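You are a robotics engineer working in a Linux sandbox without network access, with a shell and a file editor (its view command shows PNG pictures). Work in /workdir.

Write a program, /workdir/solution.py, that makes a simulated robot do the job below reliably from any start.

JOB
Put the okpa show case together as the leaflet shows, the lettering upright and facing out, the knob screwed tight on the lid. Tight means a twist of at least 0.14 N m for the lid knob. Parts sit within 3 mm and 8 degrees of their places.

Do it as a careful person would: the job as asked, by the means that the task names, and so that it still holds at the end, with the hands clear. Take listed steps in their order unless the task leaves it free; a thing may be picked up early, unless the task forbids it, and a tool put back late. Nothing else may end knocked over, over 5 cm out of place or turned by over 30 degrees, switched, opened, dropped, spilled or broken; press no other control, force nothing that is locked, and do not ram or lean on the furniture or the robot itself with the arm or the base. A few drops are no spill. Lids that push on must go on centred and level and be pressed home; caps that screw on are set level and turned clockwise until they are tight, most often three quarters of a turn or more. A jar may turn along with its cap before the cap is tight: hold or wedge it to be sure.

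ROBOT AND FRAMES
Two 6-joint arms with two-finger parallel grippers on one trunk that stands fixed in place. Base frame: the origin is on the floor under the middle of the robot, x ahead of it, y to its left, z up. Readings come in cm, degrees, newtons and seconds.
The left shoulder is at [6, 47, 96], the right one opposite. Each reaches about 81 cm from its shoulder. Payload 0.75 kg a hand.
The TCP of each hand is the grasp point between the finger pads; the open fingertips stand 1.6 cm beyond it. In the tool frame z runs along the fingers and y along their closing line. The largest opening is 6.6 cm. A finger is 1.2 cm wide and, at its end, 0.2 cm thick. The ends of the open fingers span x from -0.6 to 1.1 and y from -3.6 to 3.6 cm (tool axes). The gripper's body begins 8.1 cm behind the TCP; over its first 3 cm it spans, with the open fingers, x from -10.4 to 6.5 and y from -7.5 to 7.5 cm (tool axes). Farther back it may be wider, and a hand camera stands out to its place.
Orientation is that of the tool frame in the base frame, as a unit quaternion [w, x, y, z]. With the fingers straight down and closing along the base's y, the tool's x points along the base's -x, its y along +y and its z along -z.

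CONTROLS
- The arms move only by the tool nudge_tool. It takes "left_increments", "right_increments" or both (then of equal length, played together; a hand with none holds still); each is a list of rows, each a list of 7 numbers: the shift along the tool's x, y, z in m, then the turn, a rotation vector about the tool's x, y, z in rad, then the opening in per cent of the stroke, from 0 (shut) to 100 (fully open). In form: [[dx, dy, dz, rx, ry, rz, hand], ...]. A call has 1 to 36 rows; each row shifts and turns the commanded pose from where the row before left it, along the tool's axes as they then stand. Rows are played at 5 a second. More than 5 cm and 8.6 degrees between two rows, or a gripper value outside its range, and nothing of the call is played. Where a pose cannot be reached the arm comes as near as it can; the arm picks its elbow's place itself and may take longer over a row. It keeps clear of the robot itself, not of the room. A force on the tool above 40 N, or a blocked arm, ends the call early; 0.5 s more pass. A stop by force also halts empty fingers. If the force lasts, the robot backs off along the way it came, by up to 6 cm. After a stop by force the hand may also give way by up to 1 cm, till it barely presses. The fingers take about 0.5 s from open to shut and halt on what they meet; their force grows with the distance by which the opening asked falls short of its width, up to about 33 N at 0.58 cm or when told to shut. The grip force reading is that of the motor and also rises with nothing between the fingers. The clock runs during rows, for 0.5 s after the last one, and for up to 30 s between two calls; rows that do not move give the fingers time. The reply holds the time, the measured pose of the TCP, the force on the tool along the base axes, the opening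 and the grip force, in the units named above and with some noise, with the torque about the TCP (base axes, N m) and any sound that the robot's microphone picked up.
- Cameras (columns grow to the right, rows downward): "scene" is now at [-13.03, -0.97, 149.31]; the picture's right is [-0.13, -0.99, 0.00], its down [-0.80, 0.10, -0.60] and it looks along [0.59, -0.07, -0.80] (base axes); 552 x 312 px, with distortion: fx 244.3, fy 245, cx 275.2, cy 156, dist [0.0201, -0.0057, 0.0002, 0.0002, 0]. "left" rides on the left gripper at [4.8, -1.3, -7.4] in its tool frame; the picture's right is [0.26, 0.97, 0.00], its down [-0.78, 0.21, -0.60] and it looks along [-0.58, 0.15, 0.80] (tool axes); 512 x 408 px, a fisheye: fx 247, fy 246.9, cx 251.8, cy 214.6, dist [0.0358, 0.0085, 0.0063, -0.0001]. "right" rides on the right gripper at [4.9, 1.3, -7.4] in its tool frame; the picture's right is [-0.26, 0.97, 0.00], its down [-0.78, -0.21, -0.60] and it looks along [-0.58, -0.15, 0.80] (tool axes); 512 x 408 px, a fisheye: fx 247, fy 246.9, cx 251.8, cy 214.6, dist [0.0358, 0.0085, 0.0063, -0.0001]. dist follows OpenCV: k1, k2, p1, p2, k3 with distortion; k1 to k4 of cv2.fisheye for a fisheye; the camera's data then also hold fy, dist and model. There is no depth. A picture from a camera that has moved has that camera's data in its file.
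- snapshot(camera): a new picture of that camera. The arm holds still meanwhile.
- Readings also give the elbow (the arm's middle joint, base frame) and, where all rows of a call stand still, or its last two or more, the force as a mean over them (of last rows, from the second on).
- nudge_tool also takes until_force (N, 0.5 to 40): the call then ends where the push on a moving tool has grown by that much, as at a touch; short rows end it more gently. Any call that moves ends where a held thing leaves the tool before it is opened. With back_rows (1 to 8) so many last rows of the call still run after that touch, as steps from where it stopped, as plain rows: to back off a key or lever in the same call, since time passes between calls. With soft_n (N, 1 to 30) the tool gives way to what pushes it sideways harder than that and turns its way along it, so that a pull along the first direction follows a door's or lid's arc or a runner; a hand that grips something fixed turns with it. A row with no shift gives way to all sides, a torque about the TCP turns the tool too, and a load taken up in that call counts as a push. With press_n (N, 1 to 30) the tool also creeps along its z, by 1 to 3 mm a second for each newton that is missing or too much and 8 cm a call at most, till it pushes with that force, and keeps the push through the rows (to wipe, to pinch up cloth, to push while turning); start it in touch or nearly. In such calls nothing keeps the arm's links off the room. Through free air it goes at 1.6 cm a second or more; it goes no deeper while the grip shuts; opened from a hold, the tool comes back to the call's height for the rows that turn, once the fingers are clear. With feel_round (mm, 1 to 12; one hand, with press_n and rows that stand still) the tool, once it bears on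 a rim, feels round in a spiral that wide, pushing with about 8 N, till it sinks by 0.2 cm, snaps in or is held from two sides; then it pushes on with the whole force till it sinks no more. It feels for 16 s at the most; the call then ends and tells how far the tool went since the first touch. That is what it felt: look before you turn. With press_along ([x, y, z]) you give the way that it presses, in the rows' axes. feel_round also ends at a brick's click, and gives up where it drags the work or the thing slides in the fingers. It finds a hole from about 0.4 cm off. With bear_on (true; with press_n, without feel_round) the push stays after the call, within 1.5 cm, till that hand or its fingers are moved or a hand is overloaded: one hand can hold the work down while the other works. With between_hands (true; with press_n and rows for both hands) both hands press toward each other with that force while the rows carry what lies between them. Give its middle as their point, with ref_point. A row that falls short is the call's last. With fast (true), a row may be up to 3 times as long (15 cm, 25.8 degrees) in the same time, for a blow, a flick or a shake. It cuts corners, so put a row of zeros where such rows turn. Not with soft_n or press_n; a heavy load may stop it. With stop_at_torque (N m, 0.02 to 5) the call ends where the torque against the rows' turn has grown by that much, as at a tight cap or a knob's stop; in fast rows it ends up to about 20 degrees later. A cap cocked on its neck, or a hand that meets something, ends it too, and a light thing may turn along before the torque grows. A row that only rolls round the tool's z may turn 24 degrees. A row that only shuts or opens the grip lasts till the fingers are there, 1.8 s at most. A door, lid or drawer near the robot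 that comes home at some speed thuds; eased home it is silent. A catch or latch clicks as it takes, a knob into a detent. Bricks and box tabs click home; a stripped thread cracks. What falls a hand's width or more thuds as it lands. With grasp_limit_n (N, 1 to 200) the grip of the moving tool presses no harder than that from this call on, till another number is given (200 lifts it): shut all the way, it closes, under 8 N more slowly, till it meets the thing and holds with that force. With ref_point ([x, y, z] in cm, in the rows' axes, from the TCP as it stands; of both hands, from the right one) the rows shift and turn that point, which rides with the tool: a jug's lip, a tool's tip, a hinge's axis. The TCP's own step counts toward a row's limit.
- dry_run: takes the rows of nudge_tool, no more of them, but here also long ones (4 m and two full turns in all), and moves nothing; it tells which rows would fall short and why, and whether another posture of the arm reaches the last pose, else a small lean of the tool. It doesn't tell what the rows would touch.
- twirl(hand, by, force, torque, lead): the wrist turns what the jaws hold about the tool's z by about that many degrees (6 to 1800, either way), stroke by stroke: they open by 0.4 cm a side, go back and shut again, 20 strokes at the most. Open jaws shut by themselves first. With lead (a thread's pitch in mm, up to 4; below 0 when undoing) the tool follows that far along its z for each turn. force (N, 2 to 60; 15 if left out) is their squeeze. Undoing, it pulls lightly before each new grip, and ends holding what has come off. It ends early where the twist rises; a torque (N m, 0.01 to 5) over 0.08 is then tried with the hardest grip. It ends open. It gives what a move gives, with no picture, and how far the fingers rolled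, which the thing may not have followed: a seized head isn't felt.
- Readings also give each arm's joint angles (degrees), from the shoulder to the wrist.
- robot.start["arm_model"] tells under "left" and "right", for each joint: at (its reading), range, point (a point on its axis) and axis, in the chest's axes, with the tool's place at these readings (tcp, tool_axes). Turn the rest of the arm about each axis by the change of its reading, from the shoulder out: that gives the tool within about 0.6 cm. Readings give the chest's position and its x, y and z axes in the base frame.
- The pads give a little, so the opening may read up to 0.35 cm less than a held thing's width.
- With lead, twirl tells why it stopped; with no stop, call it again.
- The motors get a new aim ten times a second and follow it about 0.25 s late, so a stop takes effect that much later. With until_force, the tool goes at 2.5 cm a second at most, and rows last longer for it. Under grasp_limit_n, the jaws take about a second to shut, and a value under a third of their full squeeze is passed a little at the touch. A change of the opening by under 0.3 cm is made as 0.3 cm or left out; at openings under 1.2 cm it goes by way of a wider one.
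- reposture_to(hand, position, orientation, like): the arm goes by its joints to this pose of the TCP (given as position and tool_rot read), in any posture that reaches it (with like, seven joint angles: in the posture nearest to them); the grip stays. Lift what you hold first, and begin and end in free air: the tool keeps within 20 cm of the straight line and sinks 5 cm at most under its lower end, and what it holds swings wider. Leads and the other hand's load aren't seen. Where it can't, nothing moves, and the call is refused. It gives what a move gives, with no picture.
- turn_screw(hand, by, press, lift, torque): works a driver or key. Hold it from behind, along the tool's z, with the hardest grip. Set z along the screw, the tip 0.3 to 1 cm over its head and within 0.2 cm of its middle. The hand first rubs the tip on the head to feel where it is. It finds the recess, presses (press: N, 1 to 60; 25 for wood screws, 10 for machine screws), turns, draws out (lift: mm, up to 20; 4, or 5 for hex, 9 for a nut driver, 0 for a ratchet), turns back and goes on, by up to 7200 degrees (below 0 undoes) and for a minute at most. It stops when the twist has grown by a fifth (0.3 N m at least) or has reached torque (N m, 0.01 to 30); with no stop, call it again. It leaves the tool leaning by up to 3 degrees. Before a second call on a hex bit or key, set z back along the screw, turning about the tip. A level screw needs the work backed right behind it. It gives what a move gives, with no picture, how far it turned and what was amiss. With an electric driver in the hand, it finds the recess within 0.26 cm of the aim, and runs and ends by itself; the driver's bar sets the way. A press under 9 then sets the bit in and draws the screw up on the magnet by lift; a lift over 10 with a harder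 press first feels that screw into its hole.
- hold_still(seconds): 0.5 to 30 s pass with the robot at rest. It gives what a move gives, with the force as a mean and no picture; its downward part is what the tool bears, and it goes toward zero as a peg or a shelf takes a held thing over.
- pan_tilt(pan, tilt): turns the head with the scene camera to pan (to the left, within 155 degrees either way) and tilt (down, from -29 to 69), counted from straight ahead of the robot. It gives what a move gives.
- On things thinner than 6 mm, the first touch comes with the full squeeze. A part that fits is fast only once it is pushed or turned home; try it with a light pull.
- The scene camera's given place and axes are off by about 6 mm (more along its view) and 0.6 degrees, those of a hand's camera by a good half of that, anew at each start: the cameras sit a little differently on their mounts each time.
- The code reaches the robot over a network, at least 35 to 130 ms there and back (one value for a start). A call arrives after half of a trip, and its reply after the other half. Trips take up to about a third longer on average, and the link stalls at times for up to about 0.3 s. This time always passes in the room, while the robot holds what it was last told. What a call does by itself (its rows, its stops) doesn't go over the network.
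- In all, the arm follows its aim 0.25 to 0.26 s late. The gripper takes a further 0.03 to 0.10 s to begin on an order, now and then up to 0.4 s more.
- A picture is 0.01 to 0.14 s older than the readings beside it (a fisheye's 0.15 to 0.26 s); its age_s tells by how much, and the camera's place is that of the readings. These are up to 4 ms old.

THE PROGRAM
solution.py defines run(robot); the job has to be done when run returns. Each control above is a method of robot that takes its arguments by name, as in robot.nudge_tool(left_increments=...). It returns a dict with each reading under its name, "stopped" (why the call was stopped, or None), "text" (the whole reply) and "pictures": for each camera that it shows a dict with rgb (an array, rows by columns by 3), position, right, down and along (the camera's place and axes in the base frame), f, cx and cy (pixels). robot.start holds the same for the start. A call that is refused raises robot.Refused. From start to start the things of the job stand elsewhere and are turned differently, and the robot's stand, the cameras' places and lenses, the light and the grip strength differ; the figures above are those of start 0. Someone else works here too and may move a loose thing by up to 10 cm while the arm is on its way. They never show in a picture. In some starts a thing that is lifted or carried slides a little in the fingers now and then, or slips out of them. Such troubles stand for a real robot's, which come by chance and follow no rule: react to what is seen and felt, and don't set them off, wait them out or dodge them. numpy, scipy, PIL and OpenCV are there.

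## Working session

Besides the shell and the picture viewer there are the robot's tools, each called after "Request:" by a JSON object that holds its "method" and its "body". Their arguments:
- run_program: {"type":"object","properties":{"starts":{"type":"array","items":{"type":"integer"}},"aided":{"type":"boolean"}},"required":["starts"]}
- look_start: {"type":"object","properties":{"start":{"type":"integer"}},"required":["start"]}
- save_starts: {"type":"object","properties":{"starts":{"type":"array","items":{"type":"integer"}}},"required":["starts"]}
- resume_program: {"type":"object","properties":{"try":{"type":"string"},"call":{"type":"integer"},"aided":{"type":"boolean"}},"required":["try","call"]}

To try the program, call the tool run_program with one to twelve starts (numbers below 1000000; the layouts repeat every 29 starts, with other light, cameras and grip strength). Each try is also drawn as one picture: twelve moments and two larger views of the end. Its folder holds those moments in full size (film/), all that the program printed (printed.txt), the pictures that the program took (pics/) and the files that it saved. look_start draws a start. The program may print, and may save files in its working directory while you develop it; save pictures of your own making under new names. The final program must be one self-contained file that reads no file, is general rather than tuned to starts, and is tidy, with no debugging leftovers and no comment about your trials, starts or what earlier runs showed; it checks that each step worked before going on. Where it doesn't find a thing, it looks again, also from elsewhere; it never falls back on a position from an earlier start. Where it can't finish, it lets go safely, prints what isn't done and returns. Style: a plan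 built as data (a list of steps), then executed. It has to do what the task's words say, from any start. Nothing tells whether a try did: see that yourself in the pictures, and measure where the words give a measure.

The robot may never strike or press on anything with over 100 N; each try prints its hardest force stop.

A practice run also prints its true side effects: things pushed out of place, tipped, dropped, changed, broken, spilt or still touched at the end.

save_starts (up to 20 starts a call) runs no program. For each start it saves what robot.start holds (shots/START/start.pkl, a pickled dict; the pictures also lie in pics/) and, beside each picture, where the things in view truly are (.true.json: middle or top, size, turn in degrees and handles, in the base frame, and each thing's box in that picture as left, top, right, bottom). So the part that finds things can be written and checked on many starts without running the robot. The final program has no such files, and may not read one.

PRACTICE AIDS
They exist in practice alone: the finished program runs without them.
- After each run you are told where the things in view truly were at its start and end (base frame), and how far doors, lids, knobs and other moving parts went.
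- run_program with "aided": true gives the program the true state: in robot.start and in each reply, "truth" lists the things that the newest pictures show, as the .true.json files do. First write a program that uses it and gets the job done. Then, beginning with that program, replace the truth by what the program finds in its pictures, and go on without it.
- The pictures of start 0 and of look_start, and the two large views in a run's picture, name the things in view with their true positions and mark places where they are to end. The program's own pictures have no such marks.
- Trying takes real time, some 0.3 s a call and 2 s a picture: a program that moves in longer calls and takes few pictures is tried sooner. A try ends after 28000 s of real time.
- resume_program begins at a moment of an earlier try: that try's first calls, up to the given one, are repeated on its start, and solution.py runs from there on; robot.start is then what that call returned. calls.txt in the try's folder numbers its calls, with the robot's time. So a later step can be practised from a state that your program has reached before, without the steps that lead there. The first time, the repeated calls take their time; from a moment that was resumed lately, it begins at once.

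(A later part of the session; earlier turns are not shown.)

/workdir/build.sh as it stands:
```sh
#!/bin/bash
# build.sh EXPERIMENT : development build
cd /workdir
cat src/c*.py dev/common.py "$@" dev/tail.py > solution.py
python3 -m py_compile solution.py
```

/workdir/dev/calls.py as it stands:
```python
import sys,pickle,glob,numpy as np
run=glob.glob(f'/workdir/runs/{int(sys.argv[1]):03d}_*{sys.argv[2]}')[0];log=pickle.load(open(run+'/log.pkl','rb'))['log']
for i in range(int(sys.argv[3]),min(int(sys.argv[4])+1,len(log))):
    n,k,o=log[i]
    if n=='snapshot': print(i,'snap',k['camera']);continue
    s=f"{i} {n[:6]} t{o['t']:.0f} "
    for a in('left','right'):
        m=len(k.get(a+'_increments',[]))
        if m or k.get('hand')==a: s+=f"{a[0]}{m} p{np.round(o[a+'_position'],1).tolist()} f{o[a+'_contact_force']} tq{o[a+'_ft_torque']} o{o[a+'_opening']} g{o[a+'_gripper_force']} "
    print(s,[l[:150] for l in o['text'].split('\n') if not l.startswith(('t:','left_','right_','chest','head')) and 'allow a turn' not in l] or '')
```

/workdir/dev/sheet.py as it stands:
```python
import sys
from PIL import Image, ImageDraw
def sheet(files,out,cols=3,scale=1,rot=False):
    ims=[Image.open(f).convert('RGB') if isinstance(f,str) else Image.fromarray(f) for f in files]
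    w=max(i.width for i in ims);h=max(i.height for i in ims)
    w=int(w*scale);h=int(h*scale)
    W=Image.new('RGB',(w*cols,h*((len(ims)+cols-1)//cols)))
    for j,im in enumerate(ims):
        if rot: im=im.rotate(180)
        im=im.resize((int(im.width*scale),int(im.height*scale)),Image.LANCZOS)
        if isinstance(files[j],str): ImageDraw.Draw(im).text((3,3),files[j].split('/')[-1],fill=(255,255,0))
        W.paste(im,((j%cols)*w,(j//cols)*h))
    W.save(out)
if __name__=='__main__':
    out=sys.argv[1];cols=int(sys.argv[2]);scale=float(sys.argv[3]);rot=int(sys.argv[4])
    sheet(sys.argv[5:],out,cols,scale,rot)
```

```bash
cd /workdir && cat src/c5_arm.py src/c7_finding.py; grep -n "DROP" -A22 runs/024_start2/dev.txt | tail -50
```

```text
# ------------------------------------------------------------------------------------------ motion

STROKE = 6.61


class Arm(Hand):
    """Commands one arm.  The rows are relative, so the arm keeps its own account of the commanded pose."""
    WEIGHTS = ((1, (3, 0, 18), 7.8), (2, (15, 0, 0), 5.9), (6, (0, 0, -14), 9.8))
    SOFTNESS = np.array([0, 0.165, 0.15, 1.0, 0.7, 0])
    FRICTION, LOAD_FRICTION = np.array([0.25, 0.22, 0.47, 0.12, 0.14, 0.3]), np.array([0, 0.07, 0, 0, 0, 0])

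    def __init__(self, world, name, start):
        super().__init__(world, name, start)
        self.mounting = inv(self.read) @ Picture(start['pictures'][name]).given
        self.camera = Thing(world, name + ' camera', self, self.mounting, spread(0.25, 0.25, 0.35, 0.25, 0.25, 0.25))
        self.bias, self.grip, self.held = np.zeros(6), 100.0, None
        self.anchor()

    def gravity(self, posture):
        """Torque of the arm's weight on each joint, in N m."""
        frames, twists = links(posture, self.side), screws(posture, self.side)
        return sum(weight / 100 * (twists[2] + np.cross(twists[3:].T, apply(frames[link], point))[:, 2]) * (np.arange(6) <= link)
                   for link, point, weight in self.WEIGHTS)

    def anchor(self):
        self.aim = forward(self.joints + self.bias + self.SOFTNESS * self.gravity(self.joints), self.side)

    def rows(self, aims):
        changes = [log(inv(before) @ aim) for before, aim in zip([self.aim] + aims, aims)]
        return [[*map(float, change[:3] / 100), *map(float, change[3:]), float(self.grip)] for change in changes]

    def aims(self, postures):
        """Commanded poses that make up for sag and friction along these postures."""
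        out, last, drag = [], inverse(self.read, self.side), np.zeros(6)
        for posture in postures:
            torque = self.gravity(posture)
            friction = self.FRICTION + self.LOAD_FRICTION * np.abs(torque)
            drag, last = np.clip(drag + 8 * (posture - last), -friction, friction), posture
            out.append(forward(posture + self.bias + self.SOFTNESS * torque + drag, self.side))
        return out

    def learn(self, postures):
        """After a move through free air, takes a share of what each joint fell short by for a lasting bias."""
        short = np.clip(wrap(postures[-1] - inverse(self.read, self.side)), -3, 3)
        self.bias = np.clip(self.bias + np.interp(np.ptp(postures, axis=0).max(), (0, 10), (0.3, 0.5)) * short, -4, 4)

    def line(self, goal, step=1.0, angle=3.0):
        """Postures on the straight way to a true tool pose."""
        return [self.posture(tool) for tool in between(self.pose, goal, step, angle)]


class Robot:
    """The two arms and three cameras, and the world as they know it."""

    def __init__(self, link):
        self.link, self.world = link, World()
        self.arms = [Arm(self.world, name, link.start) for name in ('left', 'right')]
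        self.left, self.right = self.arms
        self.scene_camera = Thing(self.world, 'scene camera', None, np.eye(4), np.zeros((6, 6)))

    def take(self, reply):
        for arm in self.arms:
            arm.take(reply)
        return reply

    def play(self, aims):
        """Plays commanded poses, given by arm; returns why the motion ended early, if it did."""
        count = max(map(len, aims.values())) + 1
        aims = {arm: list(poses) + [poses[-1]] * (count - len(poses)) for arm, poses in aims.items()}
        for first in range(0, count, 36):
            batch = {arm: poses[first:first + 36] for arm, poses in aims.items()}
            reply = self.take(self.link.nudge_tool(**{arm.name + '_increments': arm.rows(poses) for arm, poses in batch.items()}))
            for arm, poses in batch.items():
                arm.aim = poses[-1]
            reason = reply['stopped'] or ('out of reach' if 'out of reach' in reply['text'] else None)
            if reason:
                for arm in aims:
                    arm.anchor()
                return reason
        return None

    def follow(self, paths):
        """Moves arms through free air along postures."""
        reason = self.play({arm: arm.aims(postures) for arm, postures in paths.items()})
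        if reason:
            raise Trouble(f'the arm stopped on its way: {reason}')
        for arm, postures in paths.items():
            arm.learn(postures)

    def glide(self, arm, goal, step=1.0):
        self.follow({arm: arm.line(goal, step, 3 * step)})

    def settle(self, arm, goal):
        """Glides to a true tool pose, and again while the arm comes to rest beside it."""
        for _ in range(4):
            distance, angle = apart(arm.pose, goal)
            if distance < 0.2 and angle < 1.2:
                break
            self.glide(arm, goal, 0.8)
            if apart(arm.pose, goal)[0] > 1.2:
                raise Trouble(f'the {arm.name} hand meets something on its way')

    def press(self, arm, goal, step=0.4):
        """A straight move that may meet something."""
        self.play({arm: arm.aims(arm.line(goal, step, 2))})

    def set_grip(self, arm, width):
        arm.grip = float(np.clip(100 * width / STROKE, 0, 100))
        self.play({arm: [arm.aim]})

    def snapshot(self, arm=None):
        """A new picture of an arm's camera, or of the scene camera, and that camera."""
        name = 'scene' if arm is None else arm.name
        return Picture(self.link.snapshot(camera=name)['pictures'][name]), self.scene_camera if arm is None else arm.camera

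    def turn_head(self, pan, tilt):
        self.take(self.link.pan_tilt(pan=pan, tilt=tilt))
        self.take(self.link.hold_still(seconds=1))
        self.world.put(self.scene_camera, None, self.snapshot()[0].given, spread(0.6, 0.6, 0.9, 0.6, 0.6, 0.6))


def paced(waypoints, side, step=3.5, angle=7.0):
    """Postures along straight joint moves, one a row, with a gentle start and end."""
    fine = np.vstack([np.linspace(a, b, 60) for a, b in zip(waypoints, waypoints[1:])])
    tools = forward(fine, side)
    moves = np.linalg.norm(np.diff(tools[:, :3, 3], axis=0), axis=1)
    turns = np.degrees((Rotation.from_matrix(tools[:-1, :3, :3]).inv() * Rotation.from_matrix(tools[1:, :3, :3])).magnitude())
    time = np.r_[0, np.cumsum(np.max([moves / step, turns / angle, np.abs(np.diff(fine, axis=0)).max(1) / 9], 0) + 1e-9)]
    count = int(time[-1]) + 3
    speed = np.minimum(1, np.minimum(np.arange(1, count + 1), np.arange(count, 0, -1)) / 3)
    return [np.array([np.interp(t, time, joint) for joint in fine.T]) for t in np.cumsum(speed) / speed.sum() * time[-1]]


# ------------------------------------------------------------------------------------------ finding

TABLE_AREA = np.arange(24, 82, 1.5), np.arange(-63, 64, 1.5)


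def filled(half_x, half_y, z, count=5):
    return grid(np.linspace(-half_x, half_x, count), np.linspace(-half_y, half_y, count), [z])


def ring(half_x, half_y, z, count=6):
    corners = np.c_[oblong(half_x, half_y), np.full(4, z)]
    return np.linspace(corners, np.roll(corners, 1, 0), count, endpoint=False).reshape(-1, 3)


@dataclass
class Pattern:
    """How a thing looks from afar: patches (points, tint, weight), the headings to try, the score that it needs, and its sole."""
    patches: list
    headings: range
    enough: float
    sole: np.ndarray


def rim_pattern(height, white):
    rim = [(ring(*SOCKET_AT + step, height), 'blue', 0.5) for step in (-0.7, 0.7)]
    return Pattern(rim + [(ring(15.2, 11.7, height / 2), 'blue', -0.6), (ring(7.5, 4, height), 'blue', -0.6), (filled(8, 4.5, height), 'white', white)],
                   range(0, 180, 6), 0.55 + 0.75 * max(white, 0), ring(*SOCKET_AT, 0))


def leaflet_pattern():
    """Only its lower half stands out against the table."""
    def lower(points):
        return apply(turn('y', LEAFLET_LEAN) @ shift(z=LEAFLET[1] / 2) @ turn('y', -90), points[points[:, 0] < 0])

    return Pattern([(lower(ring(14.4, 19.9, 0, 14)), 'white', 0.7), (lower(filled(11, 17, 0, 8)), 'white', 0.3),
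                    (lower(ring(16.8, 22.3, 0, 14)), 'white', -0.8)], range(-30, 31, 5), 0.4, np.zeros((1, 3)))


PLINTH_PATTERN, FRAME_PATTERN, LEAFLET_PATTERN = rim_pattern(PLINTH_TOP, 0.6), rim_pattern(FRAME_HEIGHT, -0.3), leaflet_pattern()
BOARD_PATTERN = Pattern([(ring(15, 13, BOARD_TOP, 10), 'wood', 0.5), (ring(15, 13, BOARD_TOP, 10), 'any', 0.3), (filled(12, 10, BOARD_TOP), 'any', 0.3),
                         (ring(17.5, 15.5, 0.5, 10), 'wood', -0.7)], range(-30, 31, 5), 0.4, np.zeros((1, 3)))
LETTERING = grid([PANE_STANDS[0][0, 3]], np.linspace(-8, 8, 17), [8.4, 9.9]), 'red', 0.5
PANE_BOARD_PATTERN = replace(BOARD_PATTERN, patches=BOARD_PATTERN.patches + [LETTERING])
LID_PATTERN = Pattern([(ring(10.2, 6.7, LID_PLATE[1]), 'white', 0.6), (ring(6, 4, LID_PLATE[1]), 'white', 0.4),
                       (ring(12.5, 9, 1), 'white', -0.6)], range(0, 180, 6), 0.4, filled(9.4, 5.9, 0, 9))
KNOB_PATTERN = Pattern([(ring(0.7, 0.7, 1.5, 2), 'red', 1), (ring(2.8, 2.8, 1.2, 3), 'red', -1.5)], range(1), 0.5, ring(0.5, 0.5, 0, 1))
LYING_PATTERN = Pattern([(grid(np.linspace(-7, 7, 15), [-0.6, 0, 0.6], [1.2]), 'changed', 1), (ring(10, 3, 1, 10), 'changed', -0.6)],
                        range(0, 180, 9), 0.25, grid(np.linspace(-7.5, 7.5, 31), [-0.4, 0.4], [0]))
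STANDING_PATTERN = Pattern([(grid([0], [-0.6, 0, 0.6], np.linspace(0, POST_LENGTH, 15)), 'changed', 1),
                            (apply(turn('y', -90) @ shift(POST_LENGTH / 2), ring(12, 3, 0, 10)), 'changed', -0.6)],
                           range(1), 0.4, ring(0.5, 0.5, 0, 1))
POST_LYING = shift(-POST_LENGTH / 2, 0, POST_HALF) @ turn('y', 90)


class Heights:
    """A map of how high the given boxes stand above the table."""
    CELL, CORNER = 0.25, np.array([0.0, -100.0])

    def __init__(self, boxes):
        self.map = np.zeros((480, 800), np.float32)
        tops = [apply(at, grid(*zip(low, high))) for at, (low, high) in boxes]
        for corners in sorted(tops, key=lambda corners: corners[:, 2].max()):
            cells = np.rint((corners[:, :2] - self.CORNER) / self.CELL).astype(np.int32)
            cv2.fillConvexPoly(self.map, cv2.convexHull(cells[:, ::-1].copy()), float(corners[:, 2].max()))

    def under(self, points):
        cells = np.clip(np.rint((points[..., :2] - self.CORNER) / self.CELL).astype(int), 0, np.array(self.map.shape) - 1)
        return self.map[cells[..., 0], cells[..., 1]]

    def rest(self, place, sole):
        """The pose in which a thing with this sole comes to rest when it is let down at this level place."""
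        slopes = [(-0.5, 0.5) if extent > 4 else (0, 0) for extent in np.ptp(sole[:, :2], axis=0)]
        points, levers = apply(place, sole), np.c_[np.ones(len(sole)), sole[:, :2]]
        rise, slope_x, slope_y = linprog([1, 0, 0], -levers, points[:, 2] - self.under(points), bounds=[(None, None), *slopes]).x
        return place @ exp(np.r_[0, 0, rise, np.arctan(slope_y), -np.arctan(slope_x), 0])


class Survey:
    """A picture as maps of how blue, wooden, red and white it is beside the table; the camera's pose is in the table's frame."""

    def __init__(self, picture, camera, front=None):
        self.picture, self.eye, self.back = picture, camera[:3, 3], inv(camera)
        pixels = self.pixels(grid(*TABLE_AREA, [0]))
        self.table = np.median(picture.colours(pixels[None, picture.contains(pixels)])[0], 0)
        red, green, blue = np.moveaxis((picture.rgb + 3) / (self.table + 3), -1, 0)
        total = red + green + blue
        coolness, redness = (blue - red) / total, ramp((red - green) / total, 0.15, 0.25)
        self.maps = {'blue': ramp(coolness, 0.08, 0.16), 'red': redness,
                     'wood': ramp(-coolness, 0.07, 0.13) * ramp(coolness, -0.33, -0.27) * (1 - redness),
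                     'white': ramp(np.log(total / 3), 0.05, 0.22) * ramp(np.abs(coolness), 0.13, 0.07)}
        self.maps['any'] = np.max([*self.maps.values(), ramp((2 * green - red - blue) / total, 0.03, 0.06)], 0)
        self.front = self.front_edge() if front is None else front

    def compare(self, earlier):
        """Adds a map of what has changed since an earlier picture from the same place, leaving out soft shadows."""
        change = np.log((self.picture.rgb + 15) / (earlier.rgb + 15))
        change = cv2.GaussianBlur(change, (0, 0), 0.7) - cv2.medianBlur(np.uint8(np.clip(128 + 200 * change, 0, 255)), 21) / 200 + 0.64
        self.maps['changed'] = ramp(np.linalg.norm(change, axis=2), 0.06, 0.2)

    def front_edge(self):
        """Going away from the robot, the x at which the dark before the table gives way to its top."""
        xs, ys = np.arange(20, 40, 0.2), np.arange(-24, 25, 2)
        light = self.picture.colours(self.pixels(grid(xs, ys, [0])).reshape(len(xs), len(ys), 2)).sum(2)
        return xs[np.argmax(np.percentile(light, 60, axis=1) > 0.72 * self.table.sum())] + 0.3

    def along_sight(self, place, height):
        """The place at another height that looks the same from the camera."""
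        sight = place[:3, 3] - self.eye
        return shift(*sight * (height - place[2, 3]) / sight[2]) @ place

    def pixels(self, points):
        return self.picture.project(apply(self.back, points))

    def mask(self, boxes):
        """1 in the picture, but 0 over these boxes."""
        out = np.ones(self.picture.rgb.shape[:2], np.float32)
        for at, (low, high) in boxes:
            outline = self.pixels(apply(at, box_points(low - 0.5, high + 0.5, 6)))
            cv2.fillConvexPoly(out, cv2.convexHull(np.rint(outline).astype(np.int32)), 0)
        return out

    def search(self, pattern, xs, ys, heights, ignore=(), count=1):
        """The best places for a pattern over this area, of different headings, with their scores; the ignored boxes do not count."""
        mask = self.mask(ignore)
        maps = {tint: (self.maps[tint] * mask).astype(np.float32) for _, tint, _ in pattern.patches}

        def rate(options):
            places = turn('z', options[:, 2])
            places[:, :2, 3] = options[:, :2]
            places[:, 2, 3] = np.percentile(heights.under(apply(places, pattern.sole)), 65, axis=1)
            scores = 0
            for points, tint, weight in pattern.patches:
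                points = apply(places, points)
                columns, rows = np.moveaxis(self.pixels(points).astype(np.float32), -1, 0)
                scores += weight * (cv2.remap(maps[tint], columns, rows, cv2.INTER_LINEAR) * (points[..., 0] > self.front)).mean(1)
            return options[scores.argmax()], places[scores.argmax()], scores.max()

        best, *others = sorted((rate(grid(xs, ys, [yaw])) for yaw in pattern.headings), key=lambda result: -result[2])
        for step in (0.5, 0.2):
            steps = step * np.arange(-3, 4)
            best = rate(best[0] + grid(steps, steps, 3 * steps * (len(pattern.headings) > 1)))
        return [(place, score) for _, place, score in [best] + others[:count - 1] if score >= pattern.enough]


36-   line [-0.09 -0.08  2.63  0.06  0.34  0.01]
37-  grooves [9. 4.]
38-   line [-0.   -0.18  2.58 -0.15  0.14  0.15]
--
84:DROP 129 post [ 49.51  16.49  82.58   3.6    7.28 177.16]
85-  !! 129 nudge_tool None ['heard: thud']
86-stand post 3 in the plinth: dropped for practice
87-TROUBLE 130 ['fit', 'carry_out', 'bring', 'travel', 'drive', 'dropping']
88-  trace [53.64 20.4   0.   12.6 ] 0.76 [54.74 20.1   0.    0.  ] 0.70 [52.74 20.1   0.   18.  ] 0.65 [ 54.74  19.1    0.   171.  ] 0.60 [ 54.74  19.1    0.   162.  ] 0.59 [58.74 20.1   0.   45.  ] 0.55 [ 58.74  18.1    0.   153.  ] 0.53
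89-  trace [54.54 16.6   0.   11.1 ] 0.73 [54.74 16.1   0.   18.  ] 0.62 [58.74 17.1   0.    0.  ] 0.55 [61.74 13.1   0.   99.  ] 0.49 [55.74 17.1   0.   27.  ] 0.48 [ 58.74  17.1    0.   171.  ] 0.44 [ 61.74  13.1    0.   108.  ] 0.41
90-  trace [62.74 11.    0.   92.7 ] 0.41 [58.74 35.1   2.7  63.  ] 0.31 [58.74 35.1   2.7  72.  ] 0.29 [ 61.74  13.1    0.   108.  ] 0.27 [57.74 35.1   2.7  54.  ] 0.25
91-   see 135 l pane board 0.90 18 False
92-  pinned 49.9 [55.19 18.68  0.98] [ 0.98  0.22 -0.  ] [3. 2.] [([54.6, 17.7, 75.0], -78.0, 90)]
93-post          cost 8.1 seat [11.5 -8. ] | l tilt 120^ at [0.9 0.  4.5] c0.3 => r tilt 60 at [ 0.   0.  12.3] c0.4 via [41. 17. 16.]
94-  grooves [4. 2.]
95-  grooves [5. 2.]
96-  at grasp [-0.04 -0.1  -0.06 -0.08 -0.24  0.35] [0.14 0.14 0.12 0.34 0.57 0.42]
97-  grooves [6. 2.]
98-  in hand moved [-0.08 -0.   -0.03  0.6   0.34  0.55] [0.06 0.01 0.09 0.26 0.48 0.25] 1.93
99-  grooves [7. 2.]
100-  in hand moved [ 0.02  0.    0.01  0.12 -0.16  0.07] [0.06 0.01 0.07 0.41 0.55 0.3 ] 1.93
101-  grooves [7. 3.]
102-  grooves [7. 4.]
103-  grooves [7. 5.]
104-  at grasp [ 0.02 -0.01  0.06 -0.36 -0.18 -0.76] [0.16 0.11 0.09 0.27 0.17 0.32]
105-  grooves [8. 5.]
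106-   wide 162 r post same 0.85 [ 0.02  0.23  0.04  0.29 -0.05 -0.37]
--
209:DROP 270 top frame [ 40.67  19.94  96.08  -0.05   0.05 -88.66]
210-  !! 270 nudge_tool None ['heard: thud']
211-set the top frame on the posts: dropped for practice
212-TROUBLE 271 ['fit', 'carry_out', 'bring', 'travel', 'drive', 'dropping']
213-   see 274 s top frame 0.11 12 False
214-   see 276 l top frame 0.08 21 False
215-   see 278 l top frame 0.08 29 False
216-set the top frame on the posts: the top frame is not where it was
217-TROUBLE 278 ['fit', 'examine', 'miss']
218-  locate top frame [(array([41.5, 19.8,  0.9,  0. ,  0. , 94.5]), '0.70')]
219-   see 281 s top frame 0.13 14 False
220-top frame     cost 0.0 seat [0. 0.] | l tilt 0 at [-0.3  8.   1.9] c0.0 c0.0 d0
221-   wide 283 l post board same 0.90 [-0.03 -0.04 -0.17 -0.14  0.01 -0.09]
222-   see 283 l top frame 0.19 47 False
223-set the top frame on the posts: the top frame is not where it was
224-TROUBLE 283 ['fit', 'carry_out', 'take_up', 'fetch', 'grab', 'approach', 'miss']
225-  locate top frame [(array([41.5, 19.8,  0.9,  0. ,  0. , 94.5]), '0.69')]
226-   see 286 s top frame 0.12 13 False
227-top frame     cost 0.0 seat [0. 0.] | l tilt 0 at [0.3 8.  1.9] c0.0 c0.0 d0
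228-   see 288 l top frame 0.23 41 False
229-set the top frame on the posts: the top frame is not where it was
230-TROUBLE 288 ['fit', 'carry_out', 'take_up', 'fetch', 'grab', 'approach', 'miss']
```

```bash
cd /workdir && cat dev/v1.py dev/lv.py; python3 dev/calls.py 24 start2 262 290
```

```text
import sys;sys.path.insert(0,'/workdir/dev')
from off import *
ims=[]
for spec in sys.argv[2:]:
    run,n=spec.split(':');log=pickle.load(open(f'runs/{run}/log.pkl','rb'))['log'];pic,c=picture_at(log,int(n))
    im=cv2.resize(pic.rgb.astype(np.uint8),None,fx=1.5,fy=1.5,interpolation=cv2.INTER_CUBIC);cv2.putText(im,spec,(4,14),0,.5,(255,255,0));ims.append(im)
k=int(sys.argv[1]);h=max(i.shape[0] for i in ims);w=max(i.shape[1] for i in ims);ims=[np.pad(i,((0,h-i.shape[0]),(0,w-i.shape[1]),(0,0))) for i in ims];ims+=[ims[0]*0]*(-len(ims)%k)
cv2.imwrite('pics/a.png',np.vstack([np.hstack(ims[i:i+k]) for i in range(0,len(ims),k)])[...,::-1])
"""lv.py RUN cols scale [-o] call[:x0,y0,x1,y1] ...  (hand pictures turned by 180)"""
import sys,pickle,cv2,numpy as np; sys.path.insert(0,'/workdir/dev')
from sheet import sheet
import glob
run=sys.argv[1]
if not run.startswith('runs'): run=glob.glob(f'/workdir/runs/{int(run):03d}_*')[0]
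D=pickle.load(open(run+'/log.pkl','rb'));log=D['log']
args=sys.argv[4:];ov='-o' in args;args=[a for a in args if a!='-o']
if not args: print([(i,k['camera'][0]) for i,(n,k,o) in enumerate(log) if n=='snapshot']);sys.exit()
ims=[];sc=float(sys.argv[3])
for a in args:
    i,_,box=a.partition(':');i=int(i);n,k,o=log[i];cam=k['camera'];im=o['pictures'][cam]['rgb'].copy();H,W=im.shape[:2]
    if cam!='scene': im=im[::-1,::-1].copy()
    x0,y0,x1,y1=map(int,box.split(',')) if box else (0,0,W,H)
    s=sc if not box else sc*512/(x1-x0)
    im=cv2.resize(im[y0:y1,x0:x1],None,fx=s,fy=s,interpolation=cv2.INTER_CUBIC if s>1 else cv2.INTER_AREA)
    if ov:
        for m,c,t,uv,f,good in D['seen']:
            if m==i and uv is not None:
                if cam!='scene': uv=np.array([W-1,H-1])-uv
                for u,g in zip((uv-[x0,y0]+.5)*s-.5,f): cv2.circle(im,(int(u[0]+.5),int(u[1]+.5)),1,((0,255,0) if good else (255,255,0)) if g else (255,0,0),-1)
    cv2.putText(im,f'{i}{cam[0]}',(3,14),0,.5,(255,255,0));ims.append(im)
sheet(ims,'/workdir/pics/a.png',int(sys.argv[2]),1)
262 nudge_ t509 l6 p[31.0, 33.8, 79.8] f[-0.2, 0.8, 1.1] tq[0.03, 0.04, 0.01] o5.21 g0.0  
263 snap left
264 nudge_ t511 l5 p[31.2, 33.8, 77.0] f[0.9, 0.1, 1.3] tq[0.03, 0.05, -0.03] o5.21 g0.0  
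265 nudge_ t512 l2 p[31.2, 33.8, 76.9] f[0.3, 0.1, 1.1] tq[0.03, 0.03, 0.01] o5.21 g0.1  
266 nudge_ t514 l2 p[31.2, 34.0, 76.8] f[0.1, -1.3, 2.8] tq[-0.07, 0.27, -0.01] o2.97 g28.1  
267 nudge_ t516 l10 p[31.0, 33.7, 80.7] f[0.2, 0.1, -5.2] tq[-0.05, 0.16, 0.03] o2.97 g27.8  
268 snap left
269 nudge_ t522 l17 p[32.0, 18.8, 98.1] f[-2.4, 2.1, -3.3] tq[-0.04, 0.13, 0.0] o2.97 g28.2  
270 nudge_ t523 l4 p[30.2, 11.7, 97.5] f[-2.4, 4.1, -1.0] tq[-0.02, -0.06, -0.05] o3.98 g0.0  ['heard: thud']
271 nudge_ t525 l5 p[30.3, 11.7, 97.5] f[-1.7, 2.2, -0.5] tq[0.02, -0.06, -0.07] o0.0 g20.7  
272 hold_s t526  
273 nudge_ t530 l13 p[30.0, 39.0, 106.2] f[2.5, 0.3, 0.5] tq[0.0, -0.04, -0.08] o6.58 g0.0  
274 snap scene
275 nudge_ t534 l15 p[25.2, 9.2, 107.8] f[-0.4, 4.0, -1.0] tq[0.0, 0.04, -0.03] o6.58 g0.1  
276 snap left
277 nudge_ t537 l6 p[29.8, 6.6, 102.5] f[-0.7, 4.4, -1.9] tq[-0.04, -0.04, -0.05] o6.58 g0.0  
278 snap left
279 hold_s t540  
280 nudge_ t544 l16 p[29.7, 38.9, 106.2] f[2.4, -0.9, 1.2] tq[-0.02, 0.02, 0.04] o6.58 g0.0  
281 snap scene
282 nudge_ t551 l22 p[52.4, 23.4, 89.3] f[-5.6, 1.6, 0.9] tq[0.0, -0.04, -0.03] o5.18 g0.1  
283 snap left
284 hold_s t554  
285 nudge_ t558 l22 p[29.8, 39.0, 106.1] f[2.5, 0.1, 1.8] tq[-0.01, 0.09, 0.03] o6.58 g0.2  
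286 snap scene
287 nudge_ t565 l14 p[52.1, 22.7, 89.7] f[-6.0, 1.3, 0.3] tq[0.05, -0.01, 0.06] o5.18 g0.1  
288 snap left
289 hold_s t567  
```

```bash
cd /workdir && python3 dev/v1.py 2 024_start2:274 024_start2:276 024_start13:276 024_start13:278
```

```text
(no output)
```

View /workdir/pics/a.png

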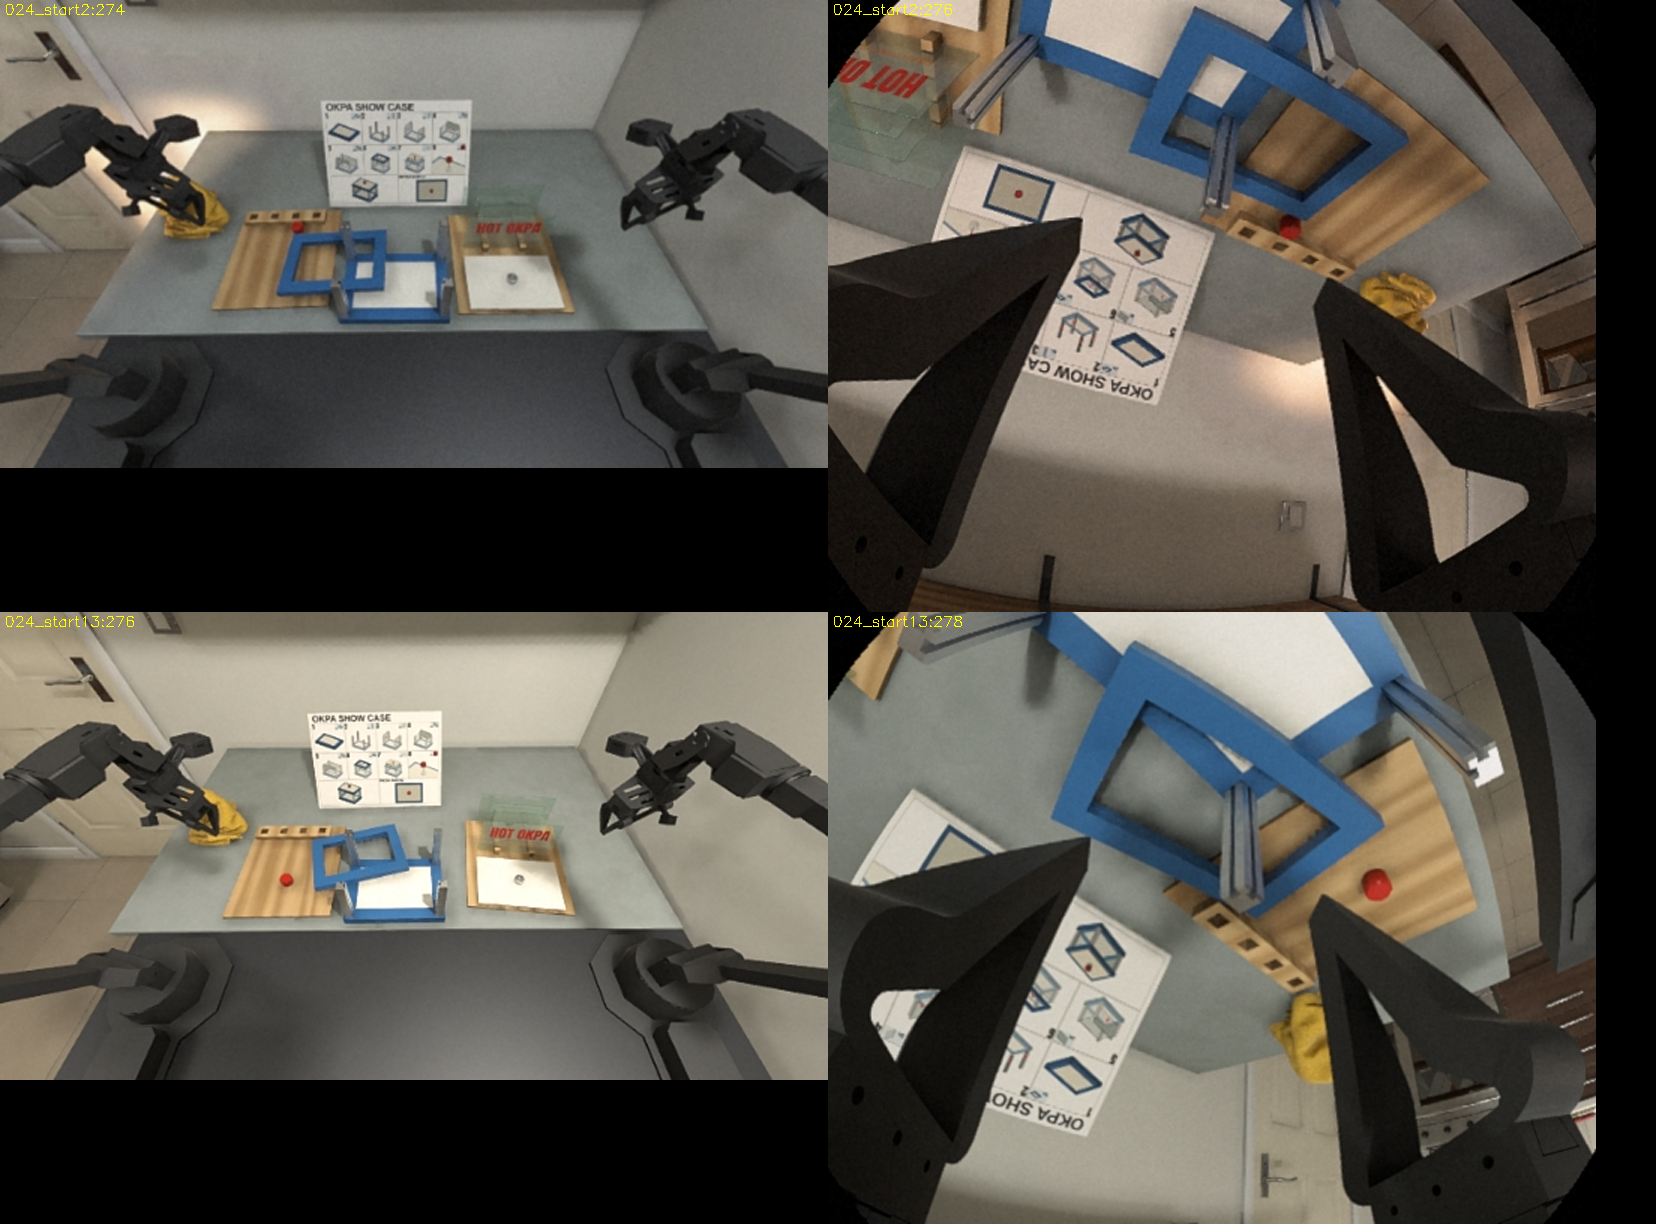

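```bash
cd /workdir && ls runs | grep -E "^01[5-9]" | tr '\n' ' '; cp -r src src_v5; ./build.sh
```

```text
015_start19 016_start19 017_start0 017_start1 017_start12 017_start14 017_start17 017_start2 017_start26 017_start27 017_start3 017_start4 017_start5 017_start7 018_start27 019_start27 
```

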